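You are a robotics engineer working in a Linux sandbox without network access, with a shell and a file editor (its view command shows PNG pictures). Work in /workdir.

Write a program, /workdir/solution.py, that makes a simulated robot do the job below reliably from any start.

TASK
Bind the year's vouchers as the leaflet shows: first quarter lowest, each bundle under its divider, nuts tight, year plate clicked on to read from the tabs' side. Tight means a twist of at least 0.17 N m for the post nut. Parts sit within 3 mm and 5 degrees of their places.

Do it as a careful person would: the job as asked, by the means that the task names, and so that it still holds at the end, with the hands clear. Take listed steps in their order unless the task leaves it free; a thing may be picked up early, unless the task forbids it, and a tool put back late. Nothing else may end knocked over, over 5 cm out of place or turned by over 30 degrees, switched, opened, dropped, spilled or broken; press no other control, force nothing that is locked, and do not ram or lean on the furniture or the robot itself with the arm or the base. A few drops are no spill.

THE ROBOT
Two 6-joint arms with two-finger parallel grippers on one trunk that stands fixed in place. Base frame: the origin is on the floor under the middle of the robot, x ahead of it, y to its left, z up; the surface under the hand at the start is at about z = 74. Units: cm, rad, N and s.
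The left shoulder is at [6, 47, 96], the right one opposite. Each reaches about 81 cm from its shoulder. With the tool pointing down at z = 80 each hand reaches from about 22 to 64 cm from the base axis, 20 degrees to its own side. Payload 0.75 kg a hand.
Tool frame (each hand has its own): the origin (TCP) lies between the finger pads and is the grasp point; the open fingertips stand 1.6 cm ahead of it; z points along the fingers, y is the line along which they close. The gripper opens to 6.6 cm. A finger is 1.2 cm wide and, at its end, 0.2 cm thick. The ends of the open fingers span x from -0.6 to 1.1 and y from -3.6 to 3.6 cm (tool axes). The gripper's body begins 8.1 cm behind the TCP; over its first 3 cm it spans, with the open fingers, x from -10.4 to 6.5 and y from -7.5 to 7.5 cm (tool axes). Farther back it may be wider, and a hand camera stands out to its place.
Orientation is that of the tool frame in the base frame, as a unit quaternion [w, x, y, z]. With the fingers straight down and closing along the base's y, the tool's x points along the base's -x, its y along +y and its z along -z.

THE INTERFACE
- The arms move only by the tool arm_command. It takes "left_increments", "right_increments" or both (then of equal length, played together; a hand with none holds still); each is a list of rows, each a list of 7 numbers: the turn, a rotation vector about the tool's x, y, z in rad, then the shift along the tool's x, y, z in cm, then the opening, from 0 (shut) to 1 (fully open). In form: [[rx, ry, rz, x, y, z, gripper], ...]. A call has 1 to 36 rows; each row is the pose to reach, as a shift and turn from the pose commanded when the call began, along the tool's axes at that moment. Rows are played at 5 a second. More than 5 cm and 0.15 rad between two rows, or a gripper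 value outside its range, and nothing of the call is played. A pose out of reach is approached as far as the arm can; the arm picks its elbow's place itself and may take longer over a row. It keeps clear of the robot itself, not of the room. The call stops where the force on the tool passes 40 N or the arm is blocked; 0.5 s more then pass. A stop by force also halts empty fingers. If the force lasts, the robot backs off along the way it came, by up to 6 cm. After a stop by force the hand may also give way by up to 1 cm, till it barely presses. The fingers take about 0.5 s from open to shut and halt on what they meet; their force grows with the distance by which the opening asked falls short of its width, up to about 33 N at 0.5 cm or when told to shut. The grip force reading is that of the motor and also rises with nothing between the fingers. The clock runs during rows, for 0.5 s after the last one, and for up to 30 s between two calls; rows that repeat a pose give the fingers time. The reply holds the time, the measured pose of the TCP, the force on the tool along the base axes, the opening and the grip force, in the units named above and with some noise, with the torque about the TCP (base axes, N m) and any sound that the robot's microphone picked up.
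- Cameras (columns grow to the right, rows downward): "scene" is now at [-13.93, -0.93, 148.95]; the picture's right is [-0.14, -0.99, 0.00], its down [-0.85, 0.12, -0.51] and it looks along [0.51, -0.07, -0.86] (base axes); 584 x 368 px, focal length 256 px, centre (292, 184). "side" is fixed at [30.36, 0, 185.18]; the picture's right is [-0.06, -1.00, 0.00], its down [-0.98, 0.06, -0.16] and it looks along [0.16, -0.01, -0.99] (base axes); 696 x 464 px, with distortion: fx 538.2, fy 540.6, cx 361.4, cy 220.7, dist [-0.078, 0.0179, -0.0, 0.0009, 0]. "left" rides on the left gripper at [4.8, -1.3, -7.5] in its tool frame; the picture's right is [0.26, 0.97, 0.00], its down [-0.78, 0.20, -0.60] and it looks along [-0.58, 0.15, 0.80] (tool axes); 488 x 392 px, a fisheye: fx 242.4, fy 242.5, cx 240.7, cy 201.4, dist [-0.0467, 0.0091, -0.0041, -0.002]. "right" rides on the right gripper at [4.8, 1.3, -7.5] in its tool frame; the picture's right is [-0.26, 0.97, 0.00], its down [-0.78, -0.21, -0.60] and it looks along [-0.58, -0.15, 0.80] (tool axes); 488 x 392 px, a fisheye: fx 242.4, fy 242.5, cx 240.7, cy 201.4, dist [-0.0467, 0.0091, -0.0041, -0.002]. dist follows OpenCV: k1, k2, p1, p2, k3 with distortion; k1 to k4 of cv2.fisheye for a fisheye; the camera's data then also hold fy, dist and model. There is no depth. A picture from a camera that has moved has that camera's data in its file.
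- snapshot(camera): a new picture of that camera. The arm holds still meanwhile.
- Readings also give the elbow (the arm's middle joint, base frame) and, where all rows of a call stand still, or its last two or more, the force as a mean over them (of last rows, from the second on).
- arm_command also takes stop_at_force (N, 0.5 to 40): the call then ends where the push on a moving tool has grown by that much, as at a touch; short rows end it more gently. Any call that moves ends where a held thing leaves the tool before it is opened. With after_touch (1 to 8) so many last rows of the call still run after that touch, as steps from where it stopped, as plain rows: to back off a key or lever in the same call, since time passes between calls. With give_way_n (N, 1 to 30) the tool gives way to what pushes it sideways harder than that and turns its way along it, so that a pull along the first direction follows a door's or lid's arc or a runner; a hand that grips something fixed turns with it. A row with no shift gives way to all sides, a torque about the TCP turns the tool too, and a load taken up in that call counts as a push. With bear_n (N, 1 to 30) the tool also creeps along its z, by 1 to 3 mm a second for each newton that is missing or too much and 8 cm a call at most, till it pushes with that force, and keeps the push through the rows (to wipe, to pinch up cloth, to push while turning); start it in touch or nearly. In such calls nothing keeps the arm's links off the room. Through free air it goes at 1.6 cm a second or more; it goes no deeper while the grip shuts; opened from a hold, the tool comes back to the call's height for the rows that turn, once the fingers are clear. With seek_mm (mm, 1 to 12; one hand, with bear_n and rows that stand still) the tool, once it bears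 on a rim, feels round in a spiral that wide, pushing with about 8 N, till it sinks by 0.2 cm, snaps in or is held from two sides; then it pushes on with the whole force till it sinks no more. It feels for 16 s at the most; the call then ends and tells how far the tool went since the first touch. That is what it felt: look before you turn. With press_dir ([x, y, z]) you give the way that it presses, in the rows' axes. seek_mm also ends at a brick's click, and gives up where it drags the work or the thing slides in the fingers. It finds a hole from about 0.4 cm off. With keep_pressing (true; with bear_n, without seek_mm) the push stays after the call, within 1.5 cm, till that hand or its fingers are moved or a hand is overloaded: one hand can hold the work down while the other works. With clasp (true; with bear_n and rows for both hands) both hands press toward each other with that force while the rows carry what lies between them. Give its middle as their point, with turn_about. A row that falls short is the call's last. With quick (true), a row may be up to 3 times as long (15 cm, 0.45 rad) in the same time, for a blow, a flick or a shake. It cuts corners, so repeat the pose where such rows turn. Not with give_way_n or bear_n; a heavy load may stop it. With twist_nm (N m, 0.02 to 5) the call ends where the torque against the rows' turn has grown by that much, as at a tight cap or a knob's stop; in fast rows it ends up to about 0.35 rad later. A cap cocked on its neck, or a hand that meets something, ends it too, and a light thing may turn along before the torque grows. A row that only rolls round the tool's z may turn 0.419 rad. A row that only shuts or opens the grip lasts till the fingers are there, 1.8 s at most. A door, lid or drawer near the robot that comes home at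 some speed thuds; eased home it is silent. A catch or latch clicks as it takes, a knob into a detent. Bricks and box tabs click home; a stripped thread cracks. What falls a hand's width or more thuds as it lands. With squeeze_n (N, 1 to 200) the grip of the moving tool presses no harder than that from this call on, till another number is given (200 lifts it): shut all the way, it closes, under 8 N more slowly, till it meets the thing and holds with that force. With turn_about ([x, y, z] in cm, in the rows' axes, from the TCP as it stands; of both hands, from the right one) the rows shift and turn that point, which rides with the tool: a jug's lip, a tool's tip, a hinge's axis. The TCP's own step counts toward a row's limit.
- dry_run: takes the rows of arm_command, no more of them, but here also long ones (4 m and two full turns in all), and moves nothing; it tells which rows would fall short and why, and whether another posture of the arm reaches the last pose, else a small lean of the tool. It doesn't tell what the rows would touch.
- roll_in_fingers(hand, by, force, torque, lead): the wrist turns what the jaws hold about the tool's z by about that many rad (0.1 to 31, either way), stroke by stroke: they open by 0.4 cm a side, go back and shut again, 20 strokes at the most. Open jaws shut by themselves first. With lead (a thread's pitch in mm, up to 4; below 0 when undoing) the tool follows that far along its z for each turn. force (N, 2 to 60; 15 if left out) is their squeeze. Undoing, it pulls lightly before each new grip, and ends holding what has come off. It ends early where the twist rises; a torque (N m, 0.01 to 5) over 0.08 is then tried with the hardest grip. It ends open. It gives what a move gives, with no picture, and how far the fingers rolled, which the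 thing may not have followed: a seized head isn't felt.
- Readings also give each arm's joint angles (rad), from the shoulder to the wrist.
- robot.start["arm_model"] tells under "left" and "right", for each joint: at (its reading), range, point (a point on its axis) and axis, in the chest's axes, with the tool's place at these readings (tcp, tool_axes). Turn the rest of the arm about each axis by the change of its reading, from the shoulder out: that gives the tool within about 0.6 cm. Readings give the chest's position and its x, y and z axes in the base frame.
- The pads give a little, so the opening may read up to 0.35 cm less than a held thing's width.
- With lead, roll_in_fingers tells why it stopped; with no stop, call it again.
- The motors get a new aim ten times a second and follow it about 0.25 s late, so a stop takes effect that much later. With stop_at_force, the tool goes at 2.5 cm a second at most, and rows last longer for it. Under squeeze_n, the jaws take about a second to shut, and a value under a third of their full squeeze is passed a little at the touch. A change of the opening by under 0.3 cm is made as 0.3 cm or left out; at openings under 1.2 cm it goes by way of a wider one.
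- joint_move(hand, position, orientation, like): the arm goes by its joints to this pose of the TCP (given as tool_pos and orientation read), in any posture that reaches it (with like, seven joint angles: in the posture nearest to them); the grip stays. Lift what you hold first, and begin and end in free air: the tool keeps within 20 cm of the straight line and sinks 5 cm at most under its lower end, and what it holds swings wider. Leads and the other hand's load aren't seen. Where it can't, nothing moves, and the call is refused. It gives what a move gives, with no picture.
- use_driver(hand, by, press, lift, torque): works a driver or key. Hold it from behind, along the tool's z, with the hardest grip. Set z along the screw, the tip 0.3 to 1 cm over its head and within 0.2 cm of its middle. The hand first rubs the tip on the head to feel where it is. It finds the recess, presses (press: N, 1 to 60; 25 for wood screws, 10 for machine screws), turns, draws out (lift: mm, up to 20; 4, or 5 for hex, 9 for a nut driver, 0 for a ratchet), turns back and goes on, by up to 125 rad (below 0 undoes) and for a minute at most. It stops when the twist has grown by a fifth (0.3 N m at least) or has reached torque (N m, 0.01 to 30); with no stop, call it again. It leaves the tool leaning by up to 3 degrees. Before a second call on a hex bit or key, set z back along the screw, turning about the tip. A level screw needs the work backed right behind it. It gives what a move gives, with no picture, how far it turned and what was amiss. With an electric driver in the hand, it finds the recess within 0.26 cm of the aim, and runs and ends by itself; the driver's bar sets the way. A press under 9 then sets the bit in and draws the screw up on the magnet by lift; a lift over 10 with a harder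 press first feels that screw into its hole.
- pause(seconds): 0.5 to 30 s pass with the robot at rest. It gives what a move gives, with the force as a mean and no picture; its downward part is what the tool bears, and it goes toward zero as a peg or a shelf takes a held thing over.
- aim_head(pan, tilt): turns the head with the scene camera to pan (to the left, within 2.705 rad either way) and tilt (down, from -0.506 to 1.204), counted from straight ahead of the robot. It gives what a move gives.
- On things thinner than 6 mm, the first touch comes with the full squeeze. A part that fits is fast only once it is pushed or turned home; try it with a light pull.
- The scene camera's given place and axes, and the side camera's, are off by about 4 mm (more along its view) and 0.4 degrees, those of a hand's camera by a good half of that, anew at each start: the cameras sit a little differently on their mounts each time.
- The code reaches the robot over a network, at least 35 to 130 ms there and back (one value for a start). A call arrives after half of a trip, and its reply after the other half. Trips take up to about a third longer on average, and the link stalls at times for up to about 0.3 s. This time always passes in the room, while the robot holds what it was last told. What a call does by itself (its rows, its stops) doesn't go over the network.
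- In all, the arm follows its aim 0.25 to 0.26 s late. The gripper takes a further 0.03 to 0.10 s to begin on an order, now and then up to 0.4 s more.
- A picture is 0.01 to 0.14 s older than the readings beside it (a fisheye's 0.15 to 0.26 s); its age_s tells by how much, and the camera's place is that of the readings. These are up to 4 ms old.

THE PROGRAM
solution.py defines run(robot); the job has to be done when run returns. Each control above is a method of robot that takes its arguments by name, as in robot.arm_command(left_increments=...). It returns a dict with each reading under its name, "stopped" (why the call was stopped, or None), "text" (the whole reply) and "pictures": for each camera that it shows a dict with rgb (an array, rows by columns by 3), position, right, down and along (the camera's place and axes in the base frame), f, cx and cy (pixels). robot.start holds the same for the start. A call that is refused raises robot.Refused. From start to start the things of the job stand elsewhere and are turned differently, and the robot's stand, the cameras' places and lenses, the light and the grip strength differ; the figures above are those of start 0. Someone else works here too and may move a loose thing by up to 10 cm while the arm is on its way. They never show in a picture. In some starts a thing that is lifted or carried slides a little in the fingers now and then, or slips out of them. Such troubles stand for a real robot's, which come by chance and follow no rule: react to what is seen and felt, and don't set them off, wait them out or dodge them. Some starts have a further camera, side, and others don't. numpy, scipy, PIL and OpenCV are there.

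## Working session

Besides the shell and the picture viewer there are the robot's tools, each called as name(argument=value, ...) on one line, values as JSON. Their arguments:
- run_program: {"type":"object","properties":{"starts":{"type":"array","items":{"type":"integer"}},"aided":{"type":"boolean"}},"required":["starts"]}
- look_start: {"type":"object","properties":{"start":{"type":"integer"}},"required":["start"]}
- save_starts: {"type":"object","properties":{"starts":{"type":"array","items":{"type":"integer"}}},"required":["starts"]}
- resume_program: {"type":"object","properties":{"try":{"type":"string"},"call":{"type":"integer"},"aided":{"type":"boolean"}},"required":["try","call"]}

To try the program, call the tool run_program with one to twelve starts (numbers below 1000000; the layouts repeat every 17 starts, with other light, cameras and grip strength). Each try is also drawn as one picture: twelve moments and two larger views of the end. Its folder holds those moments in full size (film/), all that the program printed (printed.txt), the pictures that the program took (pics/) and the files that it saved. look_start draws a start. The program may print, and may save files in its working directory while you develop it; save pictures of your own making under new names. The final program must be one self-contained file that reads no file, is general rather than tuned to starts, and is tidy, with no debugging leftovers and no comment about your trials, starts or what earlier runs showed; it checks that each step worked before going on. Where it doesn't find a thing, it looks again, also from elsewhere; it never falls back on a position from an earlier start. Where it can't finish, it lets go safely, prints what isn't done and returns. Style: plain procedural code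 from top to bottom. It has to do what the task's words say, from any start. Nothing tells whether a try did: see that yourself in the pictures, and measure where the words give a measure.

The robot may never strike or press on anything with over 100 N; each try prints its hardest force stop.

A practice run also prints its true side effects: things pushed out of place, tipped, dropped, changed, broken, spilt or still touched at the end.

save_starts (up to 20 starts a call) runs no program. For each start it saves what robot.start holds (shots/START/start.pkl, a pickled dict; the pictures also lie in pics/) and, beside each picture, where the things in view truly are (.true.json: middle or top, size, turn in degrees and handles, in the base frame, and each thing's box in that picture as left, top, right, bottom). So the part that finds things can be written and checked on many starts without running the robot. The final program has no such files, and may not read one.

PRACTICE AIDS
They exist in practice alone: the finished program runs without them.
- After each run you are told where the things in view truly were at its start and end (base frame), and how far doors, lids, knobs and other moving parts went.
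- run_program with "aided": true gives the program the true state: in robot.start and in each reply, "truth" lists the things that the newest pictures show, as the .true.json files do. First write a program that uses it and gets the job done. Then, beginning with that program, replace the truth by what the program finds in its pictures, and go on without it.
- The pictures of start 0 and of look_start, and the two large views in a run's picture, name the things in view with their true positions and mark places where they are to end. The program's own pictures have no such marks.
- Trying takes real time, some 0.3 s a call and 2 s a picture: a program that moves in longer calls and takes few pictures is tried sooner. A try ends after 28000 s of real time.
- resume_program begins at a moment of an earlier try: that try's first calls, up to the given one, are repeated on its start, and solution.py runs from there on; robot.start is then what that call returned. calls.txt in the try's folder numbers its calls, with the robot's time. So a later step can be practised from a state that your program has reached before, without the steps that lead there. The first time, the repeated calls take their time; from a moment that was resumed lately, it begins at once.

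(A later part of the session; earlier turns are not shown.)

```bash
cd /workdir; cat src/75_finish.py src/80_run.py
```

```text
# ---------------------------------------------------------------- the nuts and the plate

def spin(hand, angle, **options):
    """Turns the wrist quickly. Returns the reply."""
    aim, count = ARM[hand]["aim"], int(abs(angle) / 0.4) + 1
    return play(hand, [aim + np.eye(6)[5] * angle * (i + 1) / count for i in range(count)], **options)


def follow_binder(view, name):
    """Notes where the picture shows the binder, which may have turned about this nut's post. Returns that angle."""
    post, camera = PLACE["back"] @ seat(name), camera_pose(view)
    fits = [fit(view, inv(camera) @ post @ flat(yaw=yaw) @ inv(seat(name)) @ seat("cover"), outline("cover"),
                (14, 10, 10, 6, 4, 3, 2.5, 1.5), (0.002, 0.002, 0.2, 1, 1, 0.03)) for yaw in (0, -0.15, -0.3, -0.45, 0.15, 0.3)]
    best = max(fits, key=lambda one: one["found"] * one["seen"])
    DBG[:] = [best["found"], best["seen"]]
    if best["found"] > 0.65 and best["seen"] > 0.4:
        PLACE["back"] = levelled(camera @ best["pose"] @ inv(seat("cover")), PLACE["back"][2, 3])
    return yaw_of(inv(post) @ PLACE["back"])


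def nut_on_post(view, name):
    """How far the picture shows the nut to stand over the bar, or None if it isn't on its post."""
    goal, camera = PLACE["back"] @ seat(name), camera_pose(view)
    shifts = [(0, 0)] + [0.35 * turn(2, angle)[:2, 0] for angle in np.arange(6) * np.pi / 3]
    fits = [fit_nut(view, inv(camera) @ goal @ flat(*shift, height), (0.002, 0.002, 0.001, 1, 1, 0.5)) for shift in shifts for height in (0.1, 0.6)]
    best = max(fits, key=lambda one: one["found"])
    offset = (camera @ best["pose"] - goal)[:3, 3]
    DBG[:] = [best["found"], best["seen"], *offset]
    if best["found"] < 0.64 or norm(offset[:2]) > 1.0 or not -0.4 < offset[2] < 1.1:
        return None
    PLACE["back"] = flat(*offset[:2]) @ PLACE["back"]
    PLACE[name] = raised(PLACE["back"] @ seat(name), offset[2])
    return offset[2]


def over_bar(hand):
    """How high the fingertips are over the clamp bar."""
    return true_pose(hand)[2, 3] + 0.7 * GIVE * max(ARM[hand]["force"][2], 0) - PLACE["back"][2, 3] - stack_height()


def grip_nut(hand, name, wrist, inset):
    """Lifts the fingers off the nut, turns the wrist back to this angle, looks, and grips the nut anew.

    The inset is how far the nut lies from the wrist's axis toward the middle of the pads.
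    """
    set_grip(hand, 4.6)
    ARM[hand].pop("held", None)
    for _ in range(4):
        if over_bar(hand) < 2.0:
            follow(hand, line(true_pose(hand), raised(true_pose(hand), 2.9 - over_bar(hand)), 1.0))
    spin(hand, wrist - ARM[hand]["joints"][5])
    view = look(hand)
    follow_binder(view, name)
    if (height := nut_on_post(view, name)) is None:
        raise Trouble(f"the {name} is not seen on its post")
    goal = flat(*PLACE[name][:3, 3], yaw_of(true_pose(hand) @ pointing_down())) @ pointing_down() @ flat(-inset, 0, 0.9 + min(height, 0))
    settle(hand, goal, 0.16)
    note('grip', np.array(DBG), to_vector(inv(goal) @ true_pose(hand))[3:] * 10, over_bar(hand))
    if abs(set_grip(hand, 0, 200) - SIZE[name][0]) > 0.35:
        raise Trouble(f"the fingers missed the {name}")
    return height


def run_down(hand, name):
    """Spins a nut down its post till it bears on the bar."""
    for strokes in range(14):
        height = grip_nut(hand, name, -2.7, 0.08)
        if height < 0.3 and strokes > 9:
            return
        reply = spin(hand, 5.4, bear_n=5, twist_nm=0.11)
        lose_aim(hand)
        note('fast', reply[hand + "_torque"][2], bool(reply["stopped"]), ARM[hand]['force'], over_bar(hand))
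        if reply["stopped"] and height < 0.35:
            return
    raise Trouble(f"the {name} does not run down its post")


def tighten(hand, name):
    """Turns a nut on in short strokes till the fingers slip, pressing just so hard that the binder doesn't turn along.

    The first stroke of each new grip starts unloaded, and so can measure the twist. Returns the twist that it reached.
    """
    press = 5
    for twist in TIGHT * np.array([3, 1.6, 1.4, 1.3, 1.2, 1.1, 1.05]):
        grip_nut(hand, name, -2.0, 0.27)
        for stroke in range(10):
            nut, start = PLACE["back"] @ seat(name), true_pose(hand)
            path = [nut @ flat(yaw=-0.1 * (step + 1)) @ inv(nut) @ start for step in range(4 if stroke else 6)]
            reply = follow(hand, path, bear_n=press, twist_nm=float(twist))
            lose_aim(hand)
            angle = follow_binder(look(hand), name)
            note('slow', press, reply[hand + "_torque"][2], ARM[hand]['force'], over_bar(hand), ARM[hand]['gap'], angle, np.array(DBG), bool(reply['stopped']), TRUTH.get('back', {}).get('yaw'), [t[2] for t in nuts_truth(_LOG[-1]['reply']) if t[0] == 'post n' and norm(np.array(t[1]) - nut[:3, 3]) < 3])
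            if reply["stopped"] and stroke == 0 and over_bar(hand) > 0:
                return twist
            if angle < -0.07:
                press = min(press + 3, 14)
            if reply["stopped"] or angle < -0.07 or over_bar(hand) < 0.1 or ARM[hand]["gap"] < 2.22:
                break
    return 0.0


def hand_over(name):
    """Brings the nearer hand over a part's place on the binder, open and pointing down. Returns the hand."""
    place = (PLACE["back"] @ seat(name))[:2, 3]
    hand = min(HANDS, key=lambda hand: norm(place - SHOULDER[hand][:2]))
    use(hand)
    set_grip(hand, FULL_OPENING)
    travel(hand, overlook(hand, place, CLEAR + 1))
    return hand


def add_nut(name):
    """Sets a nut on its post, unless it is there, and screws it tight."""
    hand = hand_over(name) if on_binder(name) else thread(name)
    run_down(hand, name)
    TWISTS[name] = tighten(hand, name)
    note('twist', TWISTS[name])
    let_go(hand)
    if TWISTS[name] < TIGHT:
        raise Trouble(f"the {name} does not come tight")


def set_on_stud(name):
    """Fetches the plate, feels its socket onto the stud and lets it go there."""
    hand = fetch(name, lambda hand, grip: can_mount(name, hand, grip))
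    for attempt in range(4):
        aim_at_pegs(hand, name, attempt)
        set_grip(hand, 0, 200)
        follow(hand, line(true_pose(hand), raised(true_pose(hand), -0.5), 0.2))
        reply = bear_down(hand, [true_pose(hand)] * 3, 12, seek_mm=4)
        check_hold(look(hand), name)
        note('seek', txt(reply)[1:], ARM[hand]['force'], *holes_from_pegs(hand, name), tr('plate'))
        if holes_from_pegs(hand, name)[1] > 0.08 or snapped():
            PLACE[name] = PLACE["back"] @ seat(name)
            return let_go(hand)
        rise(hand)
    raise Trouble(f"the {name} does not go onto the stud")


def snapped():
    return any("snap" in sound or "click" in sound for sound in HEARD)


def plate_in_place(hand, name):
    """Looks at the plate on the cover. Its pose, if it lies on the stud and reads from the tabs' side."""
    view, goal = look(hand), PLACE["back"] @ seat(name)
    pose = find_plate(view, goal[:2, 3], 3, goal[2, 3] + 0.1)
    note('plate', None if pose is None else to_vector(inv(goal) @ pose)[2:] * [57, 10, 10, 10], tr('plate'))
    if pose is None or apart(goal, pose)[0] > 1.0 or apart(goal, pose)[1] > 0.15:
        raise Trouble(f"the {name} is not seen on the stud")
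    return pose


def add_plate(name):
    """Sets the plate on the stud, unless it is there, and presses it with the shut fingertips till it snaps."""
    if not on_binder(name):
        HEARD.clear()
        set_on_stud(name)
    hand = hand_over(name)
    plate = plate_in_place(hand, name)
    if not snapped():
        press = min([plate @ pointing_down(yaw) @ flat(x=-(TIP_NEAR + TIP_FAR) / 2) for yaw in np.arange(4) * np.pi / 2],
                    key=lambda pose: abs(joints_for(hand, pose)[5]))
        travel(hand, aloft(hand, press))
        set_grip(hand, 0, 10)
        settle(hand, raised(press, 0.7), 0.12)
        for force in (8, 14, 20, 26, 30):
            if not snapped():
                bear_down(hand, [true_pose(hand)] * 8, force)
                note('press', force, HEARD, ARM[hand]['force'], tr('plate'))
        rise(hand)
        set_grip(hand, FULL_OPENING)
        plate_in_place(hand, name)
    if not snapped():
        raise Trouble(f"the {name} does not snap on")


# ---------------------------------------------------------------- the whole job

def free_hands():
    """Puts down what a hand still holds, opens the fingers and lifts them clear."""
    for hand in HANDS:
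        arm = ARM[hand]
        if "held" in arm:
            name = arm["load"]
            STRAYS.add(name)
            PLACE[name] = levelled(true_pose(hand) @ arm["held"], resting_height(name))
            if holds(hand) and (place := staging_place(name, hand, inv(arm["held"]))) is not None:
                put_down(hand, name, place)
        set_grip(hand, max(opening_for(arm["gap"]), 3))
        arm.pop("held", None)
        rise(hand)


def look_at_binder():
    """A picture of the whole binder with its posts, taken by the nearer hand."""
    back = PLACE["back"]
    hand = min(HANDS, key=lambda hand: norm(back[:2, 3] - SHOULDER[hand][:2]))
    use(hand)
    set_grip(hand, FULL_OPENING)
    points = np.vstack([[(*post, POST_HEIGHT) for post in POSTS], corners_of("back") + (0, 0, stack_height())])
    travel(hand, viewpoints(hand, overlook(hand, back[:2, 3], CLEAR), apply(back, points))[0])
    return look(hand)


def uncover(name):
    """Looks at the parts round the last place of a lost one, and puts aside those that have been knocked about."""
    for other in set(PLACE) & set(LAYERS) - set(STACK) - {name}:
        last = PLACE[other]
        if name in PLACE and norm((last - PLACE[name])[:2, 3]) < 30:
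            locate(other)
            if other in STRAYS or norm((last - PLACE[other])[:3, 3]) > 1.5:
                put_aside(other)


def recover(name):
    """Clears up after a step that failed, and finds the binder and the part again. True if the part is in its place."""
    free_hands()
    STRAYS.add(name)
    if name != "back":
        view = look_at_binder()
        if name in LAYERS and see_home(view, name):
            return True
        if name in NUTS:
            follow_binder(view, name)
            if nut_on_post(view, name) is not None:
                return False
        if (back := sight(view, "back")) is not None:
            PLACE["back"] = back
    try:
        locate(name)
    except Trouble:
        uncover(name)
        locate(name)
    return False


def carry_out(step, name):
    """Does a step for a part, clearing up and trying again when it fails."""
    failure = None
    for _ in range(7):
        try:
            if not (failure and recover(name)):
                step(name)
            return
        except (Trouble, ROBOT.Refused) as trouble:
            note('RECOVER', trouble)
            failure = trouble
    raise failure


def leave():
    """Lets go of what is held, and takes the hands clear of the work."""
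    for tidy_up in (free_hands, free_hands, lambda: park("left"), lambda: park("right")):
        try:
            tidy_up()
        except (Trouble, ROBOT.Refused) as trouble:
            print(f"While clearing up: {trouble}")


def run(robot):
    wake(robot)
    steps = [(set_out_binder, "back"), *((add_layer, name) for name in LAYERS), *((add_nut, name) for name in NUTS), (add_plate, "plate")]
    try:
        survey()
        checkpoint('survey')
        for step, name in steps:
            carry_out(step, name)
            STACK.extend([name] * (name != "back"))
            STRAYS.discard(name)
            note('DONE', name, tr(name), tr('back'))
            checkpoint(name)
        print("All layers and both nuts are on, and the plate has snapped on.")
        for name, twist in TWISTS.items():
            print(f"The {name} took a twist of {twist:.2f} N m.")
    except Exception as trouble:
        note(_tb.format_exc())
        print(f"Stopped: {trouble}. Not done: {', '.join(part for _, part in steps[1:] if part not in STACK)}.")
    leave()
```

```bash
cd /workdir; cat src/60_handle.py; cat dev/logger.py dev/full.py dev/res.py dev/x42.py dev/ed.py dev/nt.sh
```

```text
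# ---------------------------------------------------------------- taking and putting down

def squeeze_for(name):
    return 10 if "divider" in name else 25


def holds(hand):
    return "held" in ARM[hand] and abs(ARM[hand]["gap"] - ARM[hand]["held gap"]) < 0.4


def check_hold(view, name):
    """Notes how the picture shows the part to sit in the fingers, and hides it in the picture."""
    arm = ARM[view["hand"]]
    if not holds(view["hand"]):
        raise Trouble(f"the {name} has left the fingers")
    expected = inv(arm["mount"]) @ arm["held"]
    slips = [flat(), flat(z=0.4), frame(turn(1, 0.2)), frame(turn(1, -0.2)), flat(x=0.6), flat(x=-0.6)]
    for guess in [inv(arm["mount"]) @ slip @ arm["held"] for slip in slips]:
        if name in NUTS:
            nut = fit_nut(view, guess, (0.03, 0.03, 0.001, 1, 1, 0.1))
            pose = nut["pose"] if nut["found"] > 0.5 else None
        elif name == "plate":
            pose, likeness = fit_plate(view, guess, (0.03, 0.1, 0.1, 1, 1, 0.1))
            pose = pose if likeness > 0.65 else None
        else:
            sighting = fit_part(view, name, guess, slack=NARROW if name == "bar" else LOOSE)
            pose = sighting and sighting["pose"]
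        if pose is not None:
            arm["held"] = arm["mount"] @ pose
            hide(view, hull_mask(view, pose, corners_of(name)))
            return apart(expected, pose)
    raise Trouble(f"the {name} does not sit in the fingers as it should")


def confirm_place(hand, name):
    """Looks at a part once more. False if it doesn't lie as it was thought to."""
    last, flipped, pose = PLACE[name], name in FLIPPED, sight(look(hand), name)
    if pose is None:
        locate(name)
        return False
    PLACE[name] = pose
    return apart(last, pose)[0] < 1.2 and (apart(last, pose)[1] < 0.15 or name in NUTS) and flipped == (name in FLIPPED)


def unjam(hand, name):
    """Turns a part level about its hole, if it hangs askew on a post."""
    pose = PLACE[name]
    for hole in holes_of(name) if name in LAYERS and tilt_of(pose) > 0.05 else ():
        hole = apply(MIRROR if name in FLIPPED else np.eye(4), (*hole, 0))
        if norm(apply(inv(PLACE["back"]) @ pose, hole)[:2] - POSTS, axis=1).min() < 0.7:
            level = flat(*apply(pose, hole), yaw_of(pose)) @ flat(*-hole)
            return glide(hand, level @ inv(ARM[hand]["held"]), 1.5)


def approach(hand, name, grip):
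    """Comes over a part in two steps, looking at it after each. False if it doesn't lie as it was thought to."""
    use(hand)
    travel(hand, at_height(PLACE[name] @ grip @ flat(z=-10), CLEAR))
    set_grip(hand, FULL_OPENING)
    if not confirm_place(hand, name):
        return False
    follow(hand, line(true_pose(hand), PLACE[name] @ flat(z=3.0) @ grip, 1.5))
    return confirm_place(hand, name)


def take(hand, name, grip, width):
    """Shuts the fingers on a part. False if that has to be planned anew."""
    FAILED.append((hand, PLACE[name] @ grip))
    if not approach(hand, name, grip):
        return False
    if opening_for(width) < FULL_OPENING:
        set_grip(hand, opening_for(width))
    goal, sink = PLACE[name] @ grip, -apply(grip, (TIP_NEAR, 0, 0))[2]
    settle(hand, PLACE[name] @ flat(z=sink + 0.55) @ grip)
    lower(hand, goal, 0.9)
    if true_pose(hand)[2, 3] > goal[2, 3] + max(sink - 0.2, 0.5) or not width - 0.6 < (gap := set_grip(hand, 0, squeeze_for(name))) < width + 0.3:
        note('missed', true_pose(hand)[2, 3] - goal[2, 3], ARM[hand]['gap'])
        let_go(hand, width)
        return False
    ARM[hand].update({"load": name, "held": inv(true_pose(hand)) @ PLACE[name], "held gap": gap})
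    FAILED.pop()
    forget_mark(name)
    unjam(hand, name)
    return True


def let_go(hand, width=None):
    set_grip(hand, opening_for(width or ARM[hand]["gap"]))
    ARM[hand].pop("held", None)
    rise(hand)


def put_down(hand, name, goal):
    arm = ARM[hand]
    travel(hand, aloft(hand, goal @ inv(arm["held"])))
    try:
        check_hold(look(hand), name)
    except Trouble:
        if not holds(hand):
            raise
    pose = goal @ inv(arm["held"])
    pose = at_height(pose, max(pose[2, 3], TABLE + 0.1))
    follow(hand, line(true_pose(hand), raised(pose, 2.5), 1.5))
    settle(hand, raised(pose, 0.8), 0.25)
    lower(hand, pose)
    let_go(hand)
    PLACE[name] = goal


def bear_down(hand, path, force, **options):
    """Moves along these poses while pressing straight down."""
    down = true_pose(hand)[:3, :3].T @ (0, 0, -1)
    reply = follow(hand, path, bear_n=force, press_dir=down.tolist(), **options)
    lose_aim(hand)
    return reply


def drag(name, hand, start, end, shift):
    """Pulls a part over the table with the fingertips on its top."""
    planned = PLACE[name]
    if not approach(hand, name, inv(planned) @ start):
        return
    start, end = (flat(*(PLACE[name] - planned)[:3, 3]) @ pose for pose in (start, end))
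    set_grip(hand, 0, 10)
    settle(hand, raised(start, 0.5), 0.2)
    forget_mark(name)
    lift = true_pose(hand)[2, 3] - start[2, 3]
    bear_down(hand, [raised(pose, lift) for pose in [start] * 7 + line(start, end, 0.65)], 3)
    PLACE[name] = shift @ PLACE[name]
    rise(hand)
    set_grip(hand, FULL_OPENING)
    confirm_place(hand, name)


def tip_over(hand, name):
    """Turns a part that lies upside down at a tipping place over one of its ends."""
    if not take(hand, name, end_grip(name), SIZE[name][1]):
        return
    path = tipping(name, PLACE[name])
    for start in range(0, len(path), 9):
        follow(hand, path[start:start + 9])
    PLACE[name] = levelled(path[-1] @ ARM[hand].pop("held"), TABLE + SIZE[name][2])
    set_grip(hand, FULL_OPENING)
    follow(hand, line(true_pose(hand), at_height(path[9], CLEAR + 4), 2))
    locate(name)


def fetch(name, suits):
    """Gets a part into a hand, right side up and in a grip that suits, if need be by way of other places. Returns the hand."""
    if name not in PLACE:
        locate(name, "cover" if name == "bar" else None)
    LEAFLET[2] = 0.0
    for _ in range(16):
        tipping_places = {hand: tipping_place(name, hand) for hand in HANDS if name in FLIPPED}
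        verdicts = {}

        def will_do(hand, grip):
            if tipping_places:
                return tipping_places[hand] is not None and can_place(hand, grip, tipping_places[hand])
            if (key := (hand, grip.tobytes())) not in verdicts:
                verdicts[key] = suits(hand, grip)
            return verdicts[key]

        options = pickups(name, PLACE[name])
        kinds = [(hand, round(grip[2, 2], 2)) for hand, grip, _ in options]
        unlike = [option for index, option in enumerate(options) if index < 3 or kinds[index] not in kinds[:index]]
        choice = next(((option, None) for option in options if will_do(*option[:2])), None)
        choice = choice or next(((option, place) for option in unlike if (place := staging_place(name, *option[:2], will_do)) is not None), None)
        if choice is None:
            if ways := drags(name, will_do):
                drag(name, *ways[0])
            elif LEAFLET[2] < 3:
                LEAFLET[2] += 1.0
            else:
                break
            continue
        (hand, grip, width), place = choice
        if not take(hand, name, grip, width):
            continue
        if place is None and not tipping_places:
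            return hand
        put_down(hand, name, tipping_places[hand] if place is None else place)
        if place is None:
            tip_over(hand, name)
    raise Trouble(f"the {name} can't be taken")


def put_aside(name):
    """Moves a part that lies in the way to a free place."""
    hand = fetch(name, lambda hand, grip: staging_place(name, hand, grip) is not None)
    place = staging_place(name, hand, inv(ARM[hand]["held"]))
    if place is None:
        raise Trouble(f"there is no room for the {name}")
    put_down(hand, name, place)
import pickle as _pk, time as _tm, traceback as _tb, copy as _cp
_NAME={'binder back':'back','binder cover':'cover','clamp bar':'bar','post nut':'nut','year plate':'plate',**{c+' voucher bundle':c+' bundle' for c in COLOURS},**{o+' quarter divider':c+' divider' for o,c in zip(('first','second','third','fourth'),COLOURS)}}
QUIET=set();_LIMIT=[9500];_LOG=[];_NOTE=open('notes.txt','w');_T0=_tm.time();_N=[0];TRUTH={}
np.set_printoptions(precision=2,suppress=True,linewidth=200)
def note(*a):
    if a and a[0] in QUIET: return
    print('[%d]'%_N[0],*[round(float(x),3) if isinstance(x,(float,np.floating)) else x for x in a],file=_NOTE,flush=True)
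def short(T): return np.r_[T[:3,3],np.degrees([yaw_of(T),tilt_of(T)])]
class Proxy:
    def __init__(s,r): s.r=r;s.start=r.start;s.Refused=r.Refused
    def __getattr__(s,n):
        f=getattr(s.r,n)
        def g(**k):
            if _tm.time()-_T0>_LIMIT[0]: raise SystemError('practice time is over')
            try: rep=f(**k)
            except s.r.Refused as e:
                note('REFUSED',n,str(e)[:300]);raise
            _N[0]+=1
            e={'n':_N[0],'real':_tm.time()-_T0,'call':n,'args':k,'reply':{a:b for a,b in rep.items() if a!='pictures'},'where':[f.name for f in _tb.extract_stack()[:-1]][-6:]}
            if n=='snapshot':
                p=dict(rep['pictures'][k['camera']]);p['rgb']=cv2.imencode('.png',p['rgb'])[1];e['pic']=p
                e['state']=_pk.dumps(({h:{k:v for k,v in a.items() if k!='lens'} for h,a in ARM.items()},PLACE,STACK,STRAYS,FLIPPED,RESTS,LEAFLET))
                for t in rep.get('truth',[]): TRUTH[_NAME.get(t['name'],t['name'])]=t
            if rep.get('stopped'): note('STOPPED',n,rep['stopped'])
            _LOG.append(e);return rep
        return g
def checkpoint(label):
    _pk.dump((_N[0],ARM,PLACE,STACK,MARKS,RESTS,LEAFLET,STRAYS,FLIPPED,LAYERS),open('ck_%s.pkl'%label.replace(' ','_'),'wb'));note('CHECKPOINT',label,'t=%d'%(_tm.time()-_T0))
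def restore(path):
    n,a,p,s,m,r,l,*x=_pk.load(open(path,'rb'));x and (STRAYS.update(x[0]),FLIPPED.update(x[1]));LEAFLET[:]=(list(l)+[0.])[:3];_N[0]=n;ARM.update(a);PLACE.update(p);STACK[:]=s;MARKS[:]=m;RESTS[:]=r
def resume(robot,run,label):
    global ROBOT
    ROBOT=robot;restore('/workdir/runs/%s/ck_%s.pkl'%(run,label))
def txt(r): return [l for l in r['text'].split('\n') if not l.startswith(('left_','right_','chest','head','time'))]
def nuts_truth(r): return [(t['name'][:6],t['centre'],t['yaw'],t['tilt']) for t in r.get('truth',[]) if 'nut' in t['name'] or 'back' in t['name'] or 'plate' in t['name']]
def logged(body,robot):
    try: body(Proxy(robot))
    except Exception: note(_tb.format_exc());print(_tb.format_exc()[-120:])
    note('END t=%d cpu=%d'%(_tm.time()-_T0,_tm.process_time()))
    _pk.dump(_LOG,open('log.pkl','wb'))
def tr(n):
    t=TRUTH.get(n);return t and (t['centre'],t['yaw'],t['tilt'])
def _wrap(fn,show):
    f=globals()[fn]
    def g(*a,**k):
        try: r=f(*a,**k)
        except Trouble as e: note(fn,'TROUBLE',e);raise
        note(fn,*show(r,*a));return r
    globals()[fn]=g
_wrap('take',lambda r,h,n,g,w:(h,n,'lean %.2f off %.1f'%(np.arccos(-g[2,2]),g[0,3]),r,ARM[h]['gap'],short(PLACE[n])))
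_wrap('put_down',lambda r,h,n,g:(h,n,short(g)))
_wrap('drag',lambda r,n,h,a,b,s:(h,n,s[:2,3],short(PLACE[n])))
_wrap('locate',lambda r,n,*a:(n,short(PLACE[n]),'FLIPPED' if n in FLIPPED else '',tr(n)))
_wrap('tip_over',lambda r,h,n:(h,n))
_run=run
def run(robot): logged(_run,robot)
def resume_at(robot,run,n,ck):
    resume(robot,run,ck)
    e=next(e for e in _pk.load(open('/workdir/runs/%s/log.pkl'%run,'rb')) if e['n']==n)
    a,p,s,*x=_pk.loads(e['state'])
    for h in HANDS: ARM[h].update(a[h])
    PLACE.update(p);STACK[:]=s;_N[0]=n
def yaws(name):
    t=nuts_truth(_LOG[-1]['reply']);p=(PLACE['back']@seat(name))[:3,3]
    return [x[2] for x in t if x[0]=='post n' and norm(np.array(x[1])-p)<3],[x[2] for x in t if x[0]=='binder']
def stroke(hand,name,angle,step,tag,rest=3,**o):
    nut,start,q=PLACE['back']@seat(name),true_pose(hand),ARM[hand]['joints'][5];n=max(int(round(angle/step)),1)
    r=follow(hand,[nut@flat(yaw=-angle*(i+1)/n)@inv(nut)@start for i in range(n)],rest=rest,**o);lose_aim(hand)
    follow_binder(look(hand),name)
    note(tag,o,'dq %.2f'%(ARM[hand]['joints'][5]-q),'T',r[hand+'_torque'][2],'F',ARM[hand]['force'],'ob',over_bar(hand),'gap',ARM[hand]['gap'],'STOP' if r['stopped'] else '',*yaws(name),r.get('heard') or '')
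    return r
def body(robot):
    resume_at(robot,'034_start20',596,'bar');hand,name='right',NUTS[0];QUIET.add('STOPPED')
    note('twist',tighten(hand,name));let_go(hand);STACK.append(name)
    carry_out(add_nut,NUTS[1])
def run(robot): logged(body,robot)
def sub(f,a,b):
    s=open('/workdir/src/'+f).read();assert s.count(a)>=1,(f,a);open('/workdir/src/'+f,'w').write(s.replace(a,b))
def cut(f,a,b,new):
    s=open('/workdir/src/'+f).read();i=s.index(a);j=len(s) if b is None else s.index(b,i);open('/workdir/src/'+f,'w').write(s[:i]+new+s[j:])
#!/bin/bash
# nt.sh pattern [from-call]
for d in /workdir/runs/$1; do echo "== $(basename $d)"; grep '^\[' $d/notes.txt | awk -v a=${2:-0} '{n=substr($1,2)+0; if(n>=a)print}' | grep -v "${3:-XXXX}" | sed 's/np.float64//g; s/  */ /g; s/\[ /[/g; s/the right arm was stopped: //; s/the left arm was stopped: //; s/; the commanded pose is now the measured one//' | cut -c1-150; done
```

```bash
cd /workdir; cat src/50_plan.py src/40_survey.py
```

```text
# ---------------------------------------------------------------- planning

@lru_cache
def hand_points(gap):
    """Points on the face of the gripper's body, on the camera and on the fingers."""
    points = [(x, y, -9.7) for x in np.linspace(-10.4, 6.5, 13) for y in np.linspace(-7.5, 7.5, 11) if abs(x) < 5 or abs(y) < 5]
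    points += [(x, y, -9.0) for x in (4, 5, 6) for y in np.linspace(-2.4, 2.4, 5)]
    for back in np.arange(0, 9.7, 0.6):
        thick = np.interp(back, (0, 2.9, 3.0, 6.5), (0.23, 1.4, 2.3, 3.6))
        points += [(x, side * (gap / 2 + y), -back) for side in (1, -1) for y in (0, thick / 2, thick)
                   for x in np.linspace(TIP_FAR - 0.36 * back, TIP_NEAR + 0.22 * back, 2 + int(back / 1.5))]
    return np.array(points)


def gap_to_box(points, pose, low, high):
    """How far the points stay from a box that reaches from its pose down to the table."""
    local = apply(inv(pose), points)
    return np.c_[low - local[:, :2], local[:, :2] - high, local[:, 2]].max(1).min()


def gap_to_posts(points, back):
    return min(gap_to_box(points, back @ flat(*post, POST_HEIGHT), -0.7, 0.7) for post in POSTS)


def gap_to_leaflet(points):
    """How far the points stay from the leaflet, with a margin for its being turned."""
    x, y, z = points.T
    return np.maximum(LEAFLET[0] - 2 + 0.2 * (z - TABLE) - x, np.abs(y - LEAFLET[1]) - LEAFLET_WIDTH / 2 - 1.5).min()


def room(points, ignore):
    """How far the points stay from the leaflet, the robot's stand, the card rests, the binder and the parts."""
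    gaps = [gap_to_leaflet(points) + LEAFLET[2], np.maximum(points[:, 0] - STAND_EDGE, points[:, 2] - STAND_TOP).min()]
    for name in set(PLACE) - set(ignore) - set(STACK):
        corners = corners_of(name)[:, :2]
        gaps.append(gap_to_box(points, PLACE[name], corners.min(0), corners.max(0)))
    if "rests" not in ignore:
        gaps += [gap_to_box(points, rest, -5, 5) for rest in RESTS]
    if "back" not in ignore:
        gaps += [gap_to_posts(points, PLACE["back"]), gap_to_box(points, PLACE["back"] @ flat(z=stack_height()), (-7.3, -4), (7.3, 3))]
    return min(gaps)


def footprint(name, margin):
    length, width, thick = SIZE[name]
    return np.array([(x, y, -thick) for x in np.linspace(-1, 1, int(length) + 4) * (length / 2 + margin * (0.6 if length > 5 else 1))
                     for y in np.linspace(-1, 1, int(width) + 4) * (width / 2 + margin)])


def free_room(name, pose, ignore=()):
    """How much room is left round a part, with space for the fingers, if it is put down there."""
    return room(apply(raised(pose, -1), footprint(name, 2.2)), (name, *ignore))


def on_rest(name, pose):
    return pose[2, 3] - SIZE[name][2] > TABLE + 0.6


def grips(name, pose):
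    """The ways to take a part: a cost, the hand's pose in the part's frame, and the width between the fingers."""
    length, width, thick = SIZE[name]
    depth = thick - 0.3 if "bundle" in name else {"back": 0.4, "cover": 0.6, "bar": 0.4, "plate": 0.6}.get(name, 0.7)
    depth = min(depth, thick + (0.05 if not on_rest(name, pose) else 0.25 if name in STRAYS else 1))
    offsets, yaws = (0,), (0, np.pi)
    if name in NUTS:
        depth, yaws = 0.9, np.arange(36) * np.pi / 18
    elif name == "plate":
        yaws = np.arange(4) * np.pi / 2
    elif "divider" in name:
        offsets = [x for x in (0, -1.1, 1.1, -2, 2, -5.9, 5.9) if abs(x - TAB_X[name.split()[0]]) > 2.7]
    else:
        offsets = (0, -1, 1, -2, 2) + (-3.5, 3.5) * ("bundle" in name) + (-5.9, 5.9) * (name == "cover")
    for lean in (0, 0.15, 0.3, 0.45, 0.6, 0.72):
        for yaw in yaws:
            across = abs(np.sin(yaw)) > 0.5 and name == "plate"
            for offset in offsets:
                middle = 0.0 if name in NUTS and lean == 0 else (TIP_NEAR + TIP_FAR) / 2
                grip = flat(offset, 0, 0.48 * np.sin(lean) - depth, yaw) @ pointing_down(0, lean) @ flat(x=-middle)
                yield lean + 0.12 * abs(offset) + 0.2 * across, grip, length if across else width


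def opening_for(width):
    return min(width + 1.8, FULL_OPENING)


def pickups(name, pose, suits=lambda hand, grip: True):
    """The grips that suit and with which a hand can take the part from this pose, the best first.

    A part that has fallen may lie on others, which the fingertips may then touch.
    """
    options, ignore = [], [name] + ["rests"] * int(on_rest(name, pose) and tilt_of(pose) < 0.05)
    for cost, grip, width in grips(name, pose):
        goal = pose @ grip
        for hand in filter(lambda hand: suits(hand, grip), HANDS):
            failures = sum(hand == other and apart(goal, tried)[0] < 2.5 and apart(goal, tried)[1] < 0.1 for other, tried in FAILED)
            if failures < 2 and goal[2, 2] < -0.66 and reachable(hand, goal, 0.4) and reachable(hand, raised(goal, 3.5), 0.4):
                points = apply(raised(goal, 0.6 * (name in STRAYS)), hand_points(opening_for(width)))
                spare = min(room(points, ignore), gap_to_posts(points, pose) if name == "back" else 9)
                if spare > 0.05 and points[:, 2].min() > TABLE - 0.25:
                    strain = 0.02 * abs(joints_for(hand, goal)[5]) + 0.15 * max(overreach(hand, goal) + 1.5, 0)
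                    options.append((cost + max(0.6 - spare, 0) + strain + 0.5 * failures, hand, grip, width))
    return [option[1:] for option in sorted(options, key=lambda option: option[0])]


def can_place(hand, grip, goal):
    return reachable(hand, goal @ grip, 0.5) and reachable(hand, at_height(goal @ grip, CLEAR), 0.5)


def mounting_pose(name, hand, grip):
    """Where the part goes on the binder, turned to suit this grip if it may be."""
    yaws = np.arange(16) * np.pi / 8 if name in NUTS else (0, np.pi) if name == "bar" else (0,)
    return min([PLACE["back"] @ seat(name) @ flat(yaw=yaw) for yaw in yaws],
               key=lambda goal: abs(joints_for(hand, goal @ grip)[5]) - 9 * can_place(hand, grip, goal))


def can_mount(name, hand, grip):
    if np.arccos(-grip[2, 2]) > (0.05 if name in NUTS else 0.35 if name == "plate" else 0.65) or abs(grip[0, 3]) > 3.0:
        return False
    goal = mounting_pose(name, hand, grip)
    return can_place(hand, grip, goal) and (name not in LAYERS or gap_to_posts(apply(goal @ grip, hand_points(FULL_OPENING)), PLACE["back"]) > 0.3)


def table_places(hand, near, far):
    """Points on the table at such distances from a shoulder, away from the binder's place, each with its bearing."""
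    points = [np.array([x, y]) for x in range(26, 58, 3) for y in range(-60, 61, 3) if x > (36 if STACK else 42) or abs(y) > 20]
    return [(point, np.arctan2(*(point - SHOULDER[hand][:2])[::-1])) for point in points if near < norm(point - SHOULDER[hand][:2]) < far]


def staging_place(name, hand, grip, suits=lambda hand, grip: True):
    """A free place where this hand can put the part down so that a grip that suits can take it again."""
    thick, places = SIZE[name][2], []
    if resting_height(name) > REST + thick - 0.1:
        places += [(rest[0, 3] - 99, raised(rest, thick) @ flat(yaw=yaw), ["rests"]) for rest in RESTS for yaw in (0, np.pi)]
    for point, bearing in table_places(hand, 34, 66):
        cost = norm(point - PLACE[name][:2, 3]) + 3 * max(norm(point - SHOULDER[hand][:2]) - 54, 0)
        yaw = bearing - yaw_of(grip @ pointing_down())
        places += [(cost + 5 * abs(twist), flat(*point, TABLE + thick, yaw + twist), []) for twist in (0, -0.6, 0.6)]
    for _, goal, ignore in sorted(places, key=lambda place: place[0]):
        if can_place(hand, grip, goal) and free_room(name, goal, ignore) > (-1.0 if ignore else 0.5):
            if room(apply(goal @ grip, hand_points(FULL_OPENING)), [name, *ignore]) > 0.3 and pickups(name, goal, suits):
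                return goal
    return None


def end_grip(name):
    """A grip at a part's end, away from any tab, with the hand leaning out over that end."""
    length, _, thick = SIZE[name]
    yaw = np.pi * ("divider" in name and TAB_X[name.split()[0]] < 0)
    return flat(yaw=yaw) @ flat(1.0 - length / 2, 0, 0.3 - min(thick, 0.8)) @ pointing_down(0, 0.72) @ flat(x=-(TIP_NEAR + TIP_FAR) / 2)


def tipping(name, pose):
    """The hand's way as it raises one end of a part and tips it past the upright, over its other end."""
    grip, points, path = end_grip(name), hand_points(FULL_OPENING), []
    hinge = pose @ flat(yaw=yaw_of(grip @ pointing_down())) @ flat(SIZE[name][0] / 2, 0, -SIZE[name][2])
    for angle in np.linspace(0.07, 2.0, 26):
        step = hinge @ frame(turn(1, angle)) @ inv(hinge) @ pose @ grip
        path.append(raised(step, max(0.4 * angle, TABLE + 0.6 * angle - apply(step, points)[:, 2].min())))
    return path


def tipping_place(name, hand):
    """A free place where this hand has the room to tip a part over, or None."""
    places = [(norm(point - PLACE[name][:2, 3]), flat(*point, TABLE + SIZE[name][2], bearing + yaw))
              for point, bearing in table_places(hand, 36, 50) for yaw in (1.5, -1.5, 1.64, -1.64)]
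    for _, place in sorted(places, key=lambda place: place[0]):
        landing = place @ flat(yaw=yaw_of(end_grip(name) @ pointing_down())) @ flat(x=SIZE[name][0])
        if min(free_room(name, place), free_room(name, landing)) > 0.5 and abs(landing[1, 3]) < 58 and landing[0, 3] > 28:
            path = tipping(name, place)[::5]
            if all(reachable(hand, pose, 1) and room(apply(pose, hand_points(FULL_OPENING)), [name]) > 0.7 for pose in path):
                return place
    return None


def pressing_pose(name, hand, spot):
    """The most upright pose in which the shut fingertips bear on this spot of a part's top, or None."""
    for lean in (0.3, 0.45, 0.6, 0.75, 0.88, 0.05):
        press = spot @ pointing_down(0, lean) @ flat(x=-TIP_NEAR)
        if reachable(hand, raised(press, 2), 0.3):
            points = np.vstack([apply(raised(press, 0.5 * (name in STRAYS)), hand_points(0)), apply(raised(press, 3), hand_points(FULL_OPENING))])
            if min(room(points, [name]), gap_to_posts(points, PLACE["back"]), points[:, 2].min() - TABLE + 0.1) > 0.2:
                return press
    return None


def drags(name, suits):
    """Ways to slide a part to a handier place under the fingertips, the best first: the hand, its first and last pose, the shift."""
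    pose, options, least = PLACE[name], [], 2 * bool(pickups(name, PLACE[name]))
    needed = min(room(apply(pose, footprint(name, 0)), [name]), 0.3) - 0.05
    for hand in HANDS:
        outward = pose[:2, 3] - SHOULDER[hand][:2]
        spots = [flat(*apply(pose, (x, 0, 0)), np.arctan2(outward[1], outward[0]) + twist)
                 for x in (0, -1, 1, -2.5, 2.5, -4.5, 4.5) if abs(x) < SIZE[name][0] / 2 - 1 for twist in (0, -0.8, 0.8)]
        spot = next((spot for spot in spots if pressing_pose(name, hand, spot) is not None), None)
        for heading in () if spot is None else np.arange(20) * np.pi / 10:
            spare, gain = 1.0, 0
            for distance in np.arange(1.5, 17, 1.5):
                shift = flat(*(distance * turn(2, heading)[:, 0]))
                spare, end = min(spare, room(apply(shift @ pose, footprint(name, 0)), [name])), pressing_pose(name, hand, shift @ spot)
                radius = norm(outward + shift[:2, 3])
                if spare < needed or end is None or radius > max(norm(outward), 58):
                    break
                cost = 0.3 * distance + 1.5 * max(radius - 55, 0) * (gain < 2) - 25 * gain - 4 * min(spare, free_room(name, shift @ pose))
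                options += [(cost, hand, pressing_pose(name, hand, spot), end, shift)] * (gain >= least)
                if gain == 2:
                    break
                gain = 2 if pickups(name, shift @ pose, suits) else int(not least and bool(pickups(name, shift @ pose)))
    return [option[1:] for option in sorted(options, key=lambda option: option[0])]


def binder_places():
    """Places for the binder that both hands reach pointing down, the best first, each with what lies in the way."""
    places = []
    for x in np.arange(26.5, 32, 1.5):
        for y in np.arange(-9, 8, 1.5):
            for slant in (0, -0.25, 0.25):
                pose = flat(x, y, TABLE + 0.4, np.pi / 2 + slant)
                if all(reachable(hand, flat(x, y + 2 * shift, 87) @ pointing_down(), 0.5) for hand in HANDS for shift in (-1, 1)):
                    if free_room("back", pose, PLACE) >= 0.2:
                        blockers = [name for name in PLACE if name != "back" and free_room("back", pose, set(PLACE) - {name}) < 0.2]
                        cost = sum(5 if on_rest(name, PLACE[name]) else 1 for name in blockers) + 0.01 * np.hypot(x - 29, y + 1) + 0.3 * abs(slant) - 0.1 * min(free_room("back", pose, blockers), 2)
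                        places.append((cost, pose, blockers))
    return [place[1:] for place in sorted(places, key=lambda place: place[0])]


def viewpoints(hand, hover, points):
    """Poses near the hover from which the camera looks steeply on these points, past the fingers and what they hold."""
    arm = ARM[hand]
    view = field_of_view(hand, arm["lens"])
    if "held" in arm:
        hide(view, hull_mask(view, inv(arm["mount"]) @ arm["held"], corners_of(arm["load"])))
    margin = cv2.distanceTransform(np.pad(view["open"][1:-1, 1:-1], 1).astype(np.uint8), cv2.DIST_L2, 3)
    shifts = np.array([(x, y, z) for x in np.arange(-14, 14.1) for y in np.arange(-14, 14.1) for z in (2, 3.5, 5, 7)])
    camera = hover @ arm["mount"]
    rays = points - camera[:3, 3] - shifts[:, None]
    spare = sample(margin, project(view, rays @ camera[:3, :3])).min(1)
    costs = 0.6 * norm(shifts, axis=1) + 14 * (norm(rays[..., :2], axis=2) / -rays[..., 2]).max(1) + 1.5 * np.maximum(18 - spare, 0)
    costs += 20 * (spare < 6)
    costs += 1.5 * np.maximum(STAND_EDGE + 9 - hover[0, 3] - shifts[:, 0], 0)
    chosen = []
    for index in np.argsort(costs):
        if len(chosen) == 4 or chosen and costs[index] > costs[chosen[0]] + 9:
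            break
        if all(norm(shifts[index] - shifts[other]) > 2.9 for other in chosen) and reachable(hand, flat(*shifts[index]) @ hover, 0.6):
            chosen.append(index)
    if not chosen:
        raise Trouble("the binder is out of reach")
    DBG[:] = [(*shifts[i], int(spare[i]), round(float((norm(rays[i, :, :2], axis=1) / -rays[i, :, 2]).max()), 2)) for i in chosen]
    return [flat(*shifts[index]) @ hover for index in chosen]

# ---------------------------------------------------------------- keeping track of the parts

def seat(name):
    """Where a part belongs, in the back's frame."""
    if name in NUTS:
        return flat(*POSTS[NUTS.index(name)], seat("bar")[2, 3] + SIZE[name][2])
    if name == "plate":
        return flat(0, STUD_Y, seat("cover")[2, 3] + SIZE[name][2])
    layers = LAYERS[:LAYERS.index(name) + 1] if name in LAYERS else []
    return flat(0, POSTS[0][1] * (name == "bar"), sum(SIZE[layer][2] for layer in layers))


def stack_height():
    return sum(SIZE[name][2] for name in STACK if name in LAYERS)


def corners_of(name, margin=0.0):
    length, width, thick = SIZE[name]
    low, side = -3.95 if "divider" in name else -width / 2, -1 if name in FLIPPED else 1
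    return np.array([(x, side * y, z) for x in (-length / 2 - margin, length / 2 + margin) for y in (low - margin, width / 2 + margin)
                     for z in (0, -thick)])


def covers(name, point, margin):
    corners, local = corners_of(name, margin), apply(inv(PLACE[name]), point)
    return (corners.min(0)[:2] < local[:2]).all() and (local[:2] < corners.max(0)[:2]).all()


def on_binder(name):
    """Whether a nut or the plate was last seen on its peg."""
    offset = (PLACE[name] - PLACE["back"] @ seat(name))[:3, 3] if name in PLACE else np.ones(3)
    return norm(offset[:2]) < 0.4 and abs(offset[2]) < (1.2 if name in NUTS else 0.42)


def behind_stack(view, point):
    """Whether the stack stands between the camera and this point."""
    ray = camera_pose(view)[:3, 3] - point
    return any(covers("back", point + ray * (z - point[2]) / ray[2], 0) for z in np.arange(point[2], TABLE + stack_height(), 0.5))


def loose_nuts(view, centre, half):
    """The nuts that the picture shows on the table or the cover, without the holes and letters of other parts."""
    others = [name for name in PLACE if name not in NUTS and name not in STACK]
    nuts = [pose for pose in find_nuts(view, centre, half, TABLE + 1.3) if gap_to_leaflet(pose[:3, 3]) > -1
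            and not any(covers(name, pose[:3, 3], 0.2) for name in others) and not behind_stack(view, pose[:3, 3])]
    if "cover" in STACK:
        cover = PLACE["back"] @ seat("cover")
        nuts += [pose for pose in find_nuts(view, cover[:2, 3], 7, cover[2, 3] + 1.3) if covers("back", pose[:3, 3], 0)
                 and (norm(apply(inv(cover), pose[:3, 3])[:2] - POSTS, axis=1) > [2.2 if name in STACK else 1.2 for name in NUTS]).all()]
    return nuts


def middle_of(view):
    camera = camera_pose(view)
    return camera[:2, 3] + 12 * camera[:2, 2]


def lookout(hand, radius, bearing, z, twist, lean):
    bearing, twist = -SIDE[hand] * bearing, -SIDE[hand] * twist
    place = SHOULDER[hand] + radius * turn(2, bearing)[:, 0]
    return flat(place[0], place[1], z) @ pointing_down(bearing + twist, lean)


def use(hand):
    """Gets the other hand out of the way."""
    park(HANDS[1 - HANDS.index(hand)])


def find_leaflet(picture):
    """The middle of the foot of the white board that stands behind the work."""
    x, y = np.meshgrid(np.arange(58, 98, 0.5), np.arange(-58, 58, 0.5), indexing="ij")
    rays = (np.dstack([x, y, 0 * x + TABLE]) - picture["position"]) @ np.transpose([picture[axis] for axis in ("right", "down", "along")])
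    logs = np.log(8 + sample(picture["rgb"].astype(np.float32), rays[..., :2] / rays[..., 2:] * picture["f"] + (picture["cx"], picture["cy"])))
    blue, light = logs[..., 2] - logs[..., 0], logs.mean(2)
    white = np.clip((blue - np.median(blue[:20])) / 0.15, 0, 1) * (light > np.median(light[:20]) - 0.4)
    pattern = np.full((20, int(2 * LEAFLET_WIDTH) + 16), -0.7, np.float32)
    pattern[8:, 8:-8] = 1
    _, _, _, (j, i) = cv2.minMaxLoc(cv2.matchTemplate(white, pattern, cv2.TM_CCORR))
    return x[i + 8, 0], y[0, j + pattern.shape[1] // 2]


def survey():
    """Looks over the table with the head and each hand, calibrates the arms and notes where things are."""
    for hand in HANDS:
        park(hand)
    ROBOT.aim_head(pan=0.0, tilt=0.8)
    LEAFLET[:] = *find_leaflet(ROBOT.snapshot(camera="scene")["pictures"]["scene"]), 0.0
    nuts, tops = [], {name: resting_height(name) for name in ["back"] + LAYERS[:-1]}
    for hand in HANDS:
        views = []
        for spot in LOOKOUTS:
            use(hand)
            travel(hand, lookout(hand, *spot))
            views.append(look(hand))
        find_mount(views)
        for view in views:
            for name, sighting in search(view, tops, middle_of(view), 22).items():
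                add_sighting(sighting, 6, tops[name])
            calibrate(4)
        calibrate(6)
        for mark in sorted(MARKS, key=lambda mark: len(mark["sightings"])):
            PLACE[mark["name"]] = mark["pose"]
        for view in views:
            for name in {"bar", "plate"} - set(PLACE):
                if (pose := sight(view, name, middle_of(view), 20)) is not None:
                    PLACE[name] = pose
        nuts += [pose for view in views for pose in loose_nuts(view, middle_of(view), 18)]
    for name in NUTS:
        nuts = [pose for pose in nuts if not any(covers(other, pose[:3, 3], 0.5) for other in PLACE)]
        if nuts:
            PLACE[name] = max(nuts, key=lambda pose: sum(apart(pose, other)[0] < 1.5 for other in nuts))
    for name in set(tops) - set(PLACE):
        locate(name)
    RESTS.extend(at_height(PLACE[name], REST) for name in tops if PLACE[name][2, 3] - SIZE[name][2] > REST - 0.4)


def sight_flat(view, name, guess, centre, half):
    """A flat part's pose, at the guess or else around the centre. None if the picture doesn't show it."""
    camera = camera_pose(view)
    sighting = fit_part(view, name, inv(camera) @ guess, name != "bar", FLOATING if name == "bar" else LOOSE)
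    for top in (guess[2, 3], TABLE + SIZE[name][2])[:1 + (name == "bar")]:
        sighting = sighting or search(view, {name: top}, centre, half).get(name)
    if name in STRAYS and (sighting is None or sighting["found"] < 0.9):
        sighting = max(filter(None, (sighting, hunt(view, name, centre, half))), key=lambda one: one["found"], default=None)
    if sighting is None:
        return None
    (FLIPPED.add if sighting["flipped"] else FLIPPED.discard)(name)
    pose = seen_pose(sighting)
    if tilt_of(pose) > 0.04:
        level = fit_part(view, name, inv(camera) @ levelled(pose, guess[2, 3]), slack=LEVEL[:5] + (0.3,))
        margin = 0.3 if name == "back" else 0.02 if name in STRAYS else 0.08
        return levelled(seen_pose(level)) if level and level["found"] > sighting["found"] - margin else pose
    if name not in STRAYS | {"bar"} and sighting["found"] > 0.85:
        add_sighting(sighting)
        calibrate()
    return levelled(seen_pose(sighting))


def posts_fit(view, back):
    """Whether this pose of the back puts the posts where they were, or else where the picture shows them."""
    tips = [(*post, POST_HEIGHT) for post in POSTS]
    if norm(apply(back, tips) - apply(PLACE["back"], tips), axis=1).max() < 0.6 or "bar" in STACK:
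        return True
    return find_posts(view, back, POSTS, stack_height() + 1.5) is not None


def sight(view, name, centre=None, half=14):
    """Where the picture shows a resting part, at its last place or around the centre. None if it doesn't."""
    last = PLACE[name] if name in PLACE else flat(*centre, resting_height(name))
    centre = last[:2, 3] if centre is None else centre
    if name == "plate":
        pose = find_plate(view, centre, half, resting_height(name))
        if pose is None and "cover" in STACK:
            pose = find_plate(view, PLACE["back"][:2, 3], 7, (PLACE["back"] @ seat(name))[2, 3] + 0.25)
        return pose
    if name in NUTS:
        twins = [PLACE[other] for other in NUTS if other != name and other in PLACE and other not in STACK]
        nuts = [pose for pose in loose_nuts(view, centre, half) if all(norm((pose - twin)[:2, 3]) > 1.5 for twin in twins)]
        return min(nuts, key=lambda pose: apart(pose, last)[0], default=None)
    if name == "back" and STACK:
        top = [layer for layer in STACK if layer in LAYERS[:-1]][-1]
        pose = sight_flat(view, top, last @ seat(top), centre, half)
        back = None if pose is None else levelled(pose @ inv(seat(top)), last[2, 3])
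        return back if back is not None and posts_fit(view, back) else None
    return sight_flat(view, name, last, centre, half)


def overlook(hand, point, z):
    """A pose from which the hand's camera looks down on this point."""
    bearing = np.arctan2(*(point - SHOULDER[hand][:2])[::-1])
    return within_reach(hand, flat(*point, z, bearing) @ flat(x=-1.5) @ pointing_down())


def look_for(name, point):
    """Looks down on this point with the hand of its side. Returns the part's pose, or None."""
    hand = "left" if point[1] > 0 else "right"
    use(hand)
    rise(hand)
    set_grip(hand, FULL_OPENING)
    travel(hand, overlook(hand, point, 88))
    view = look(hand)
    return sight(view, name, middle_of(view), 18)


def locate(name, hint=None):
    """Looks for a part: first where it was last, then over the whole table, nearest places first.

    What is seen from afar is looked at again from above, and counts only as a last resort if it isn't seen then.
    """
    hint = (PLACE[name] if name in PLACE else PLACE.get(hint, flat(50)))[:2, 3]
    points, doubtful = [np.array([x, y]) for x in (29, 46, 63) for y in range(-56, 57, 14)], []
    for point in [hint] + sorted(points, key=lambda point: norm(point - hint)):
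        pose = look_for(name, point)
        if pose is not None and norm(pose[:2, 3] - point) > 7:
            doubtful.append(pose)
            PLACE[name] = pose
            pose = look_for(name, pose[:2, 3])
        if pose is not None:
            PLACE[name] = pose
            return
        if sum(norm((other - doubtful[-1])[:2, 3]) < 2 for other in doubtful) > 1:
            return
        STRAYS.update({name} & set(PLACE))
    if not doubtful:
        raise Trouble(f"the {name} is nowhere to be seen")
```

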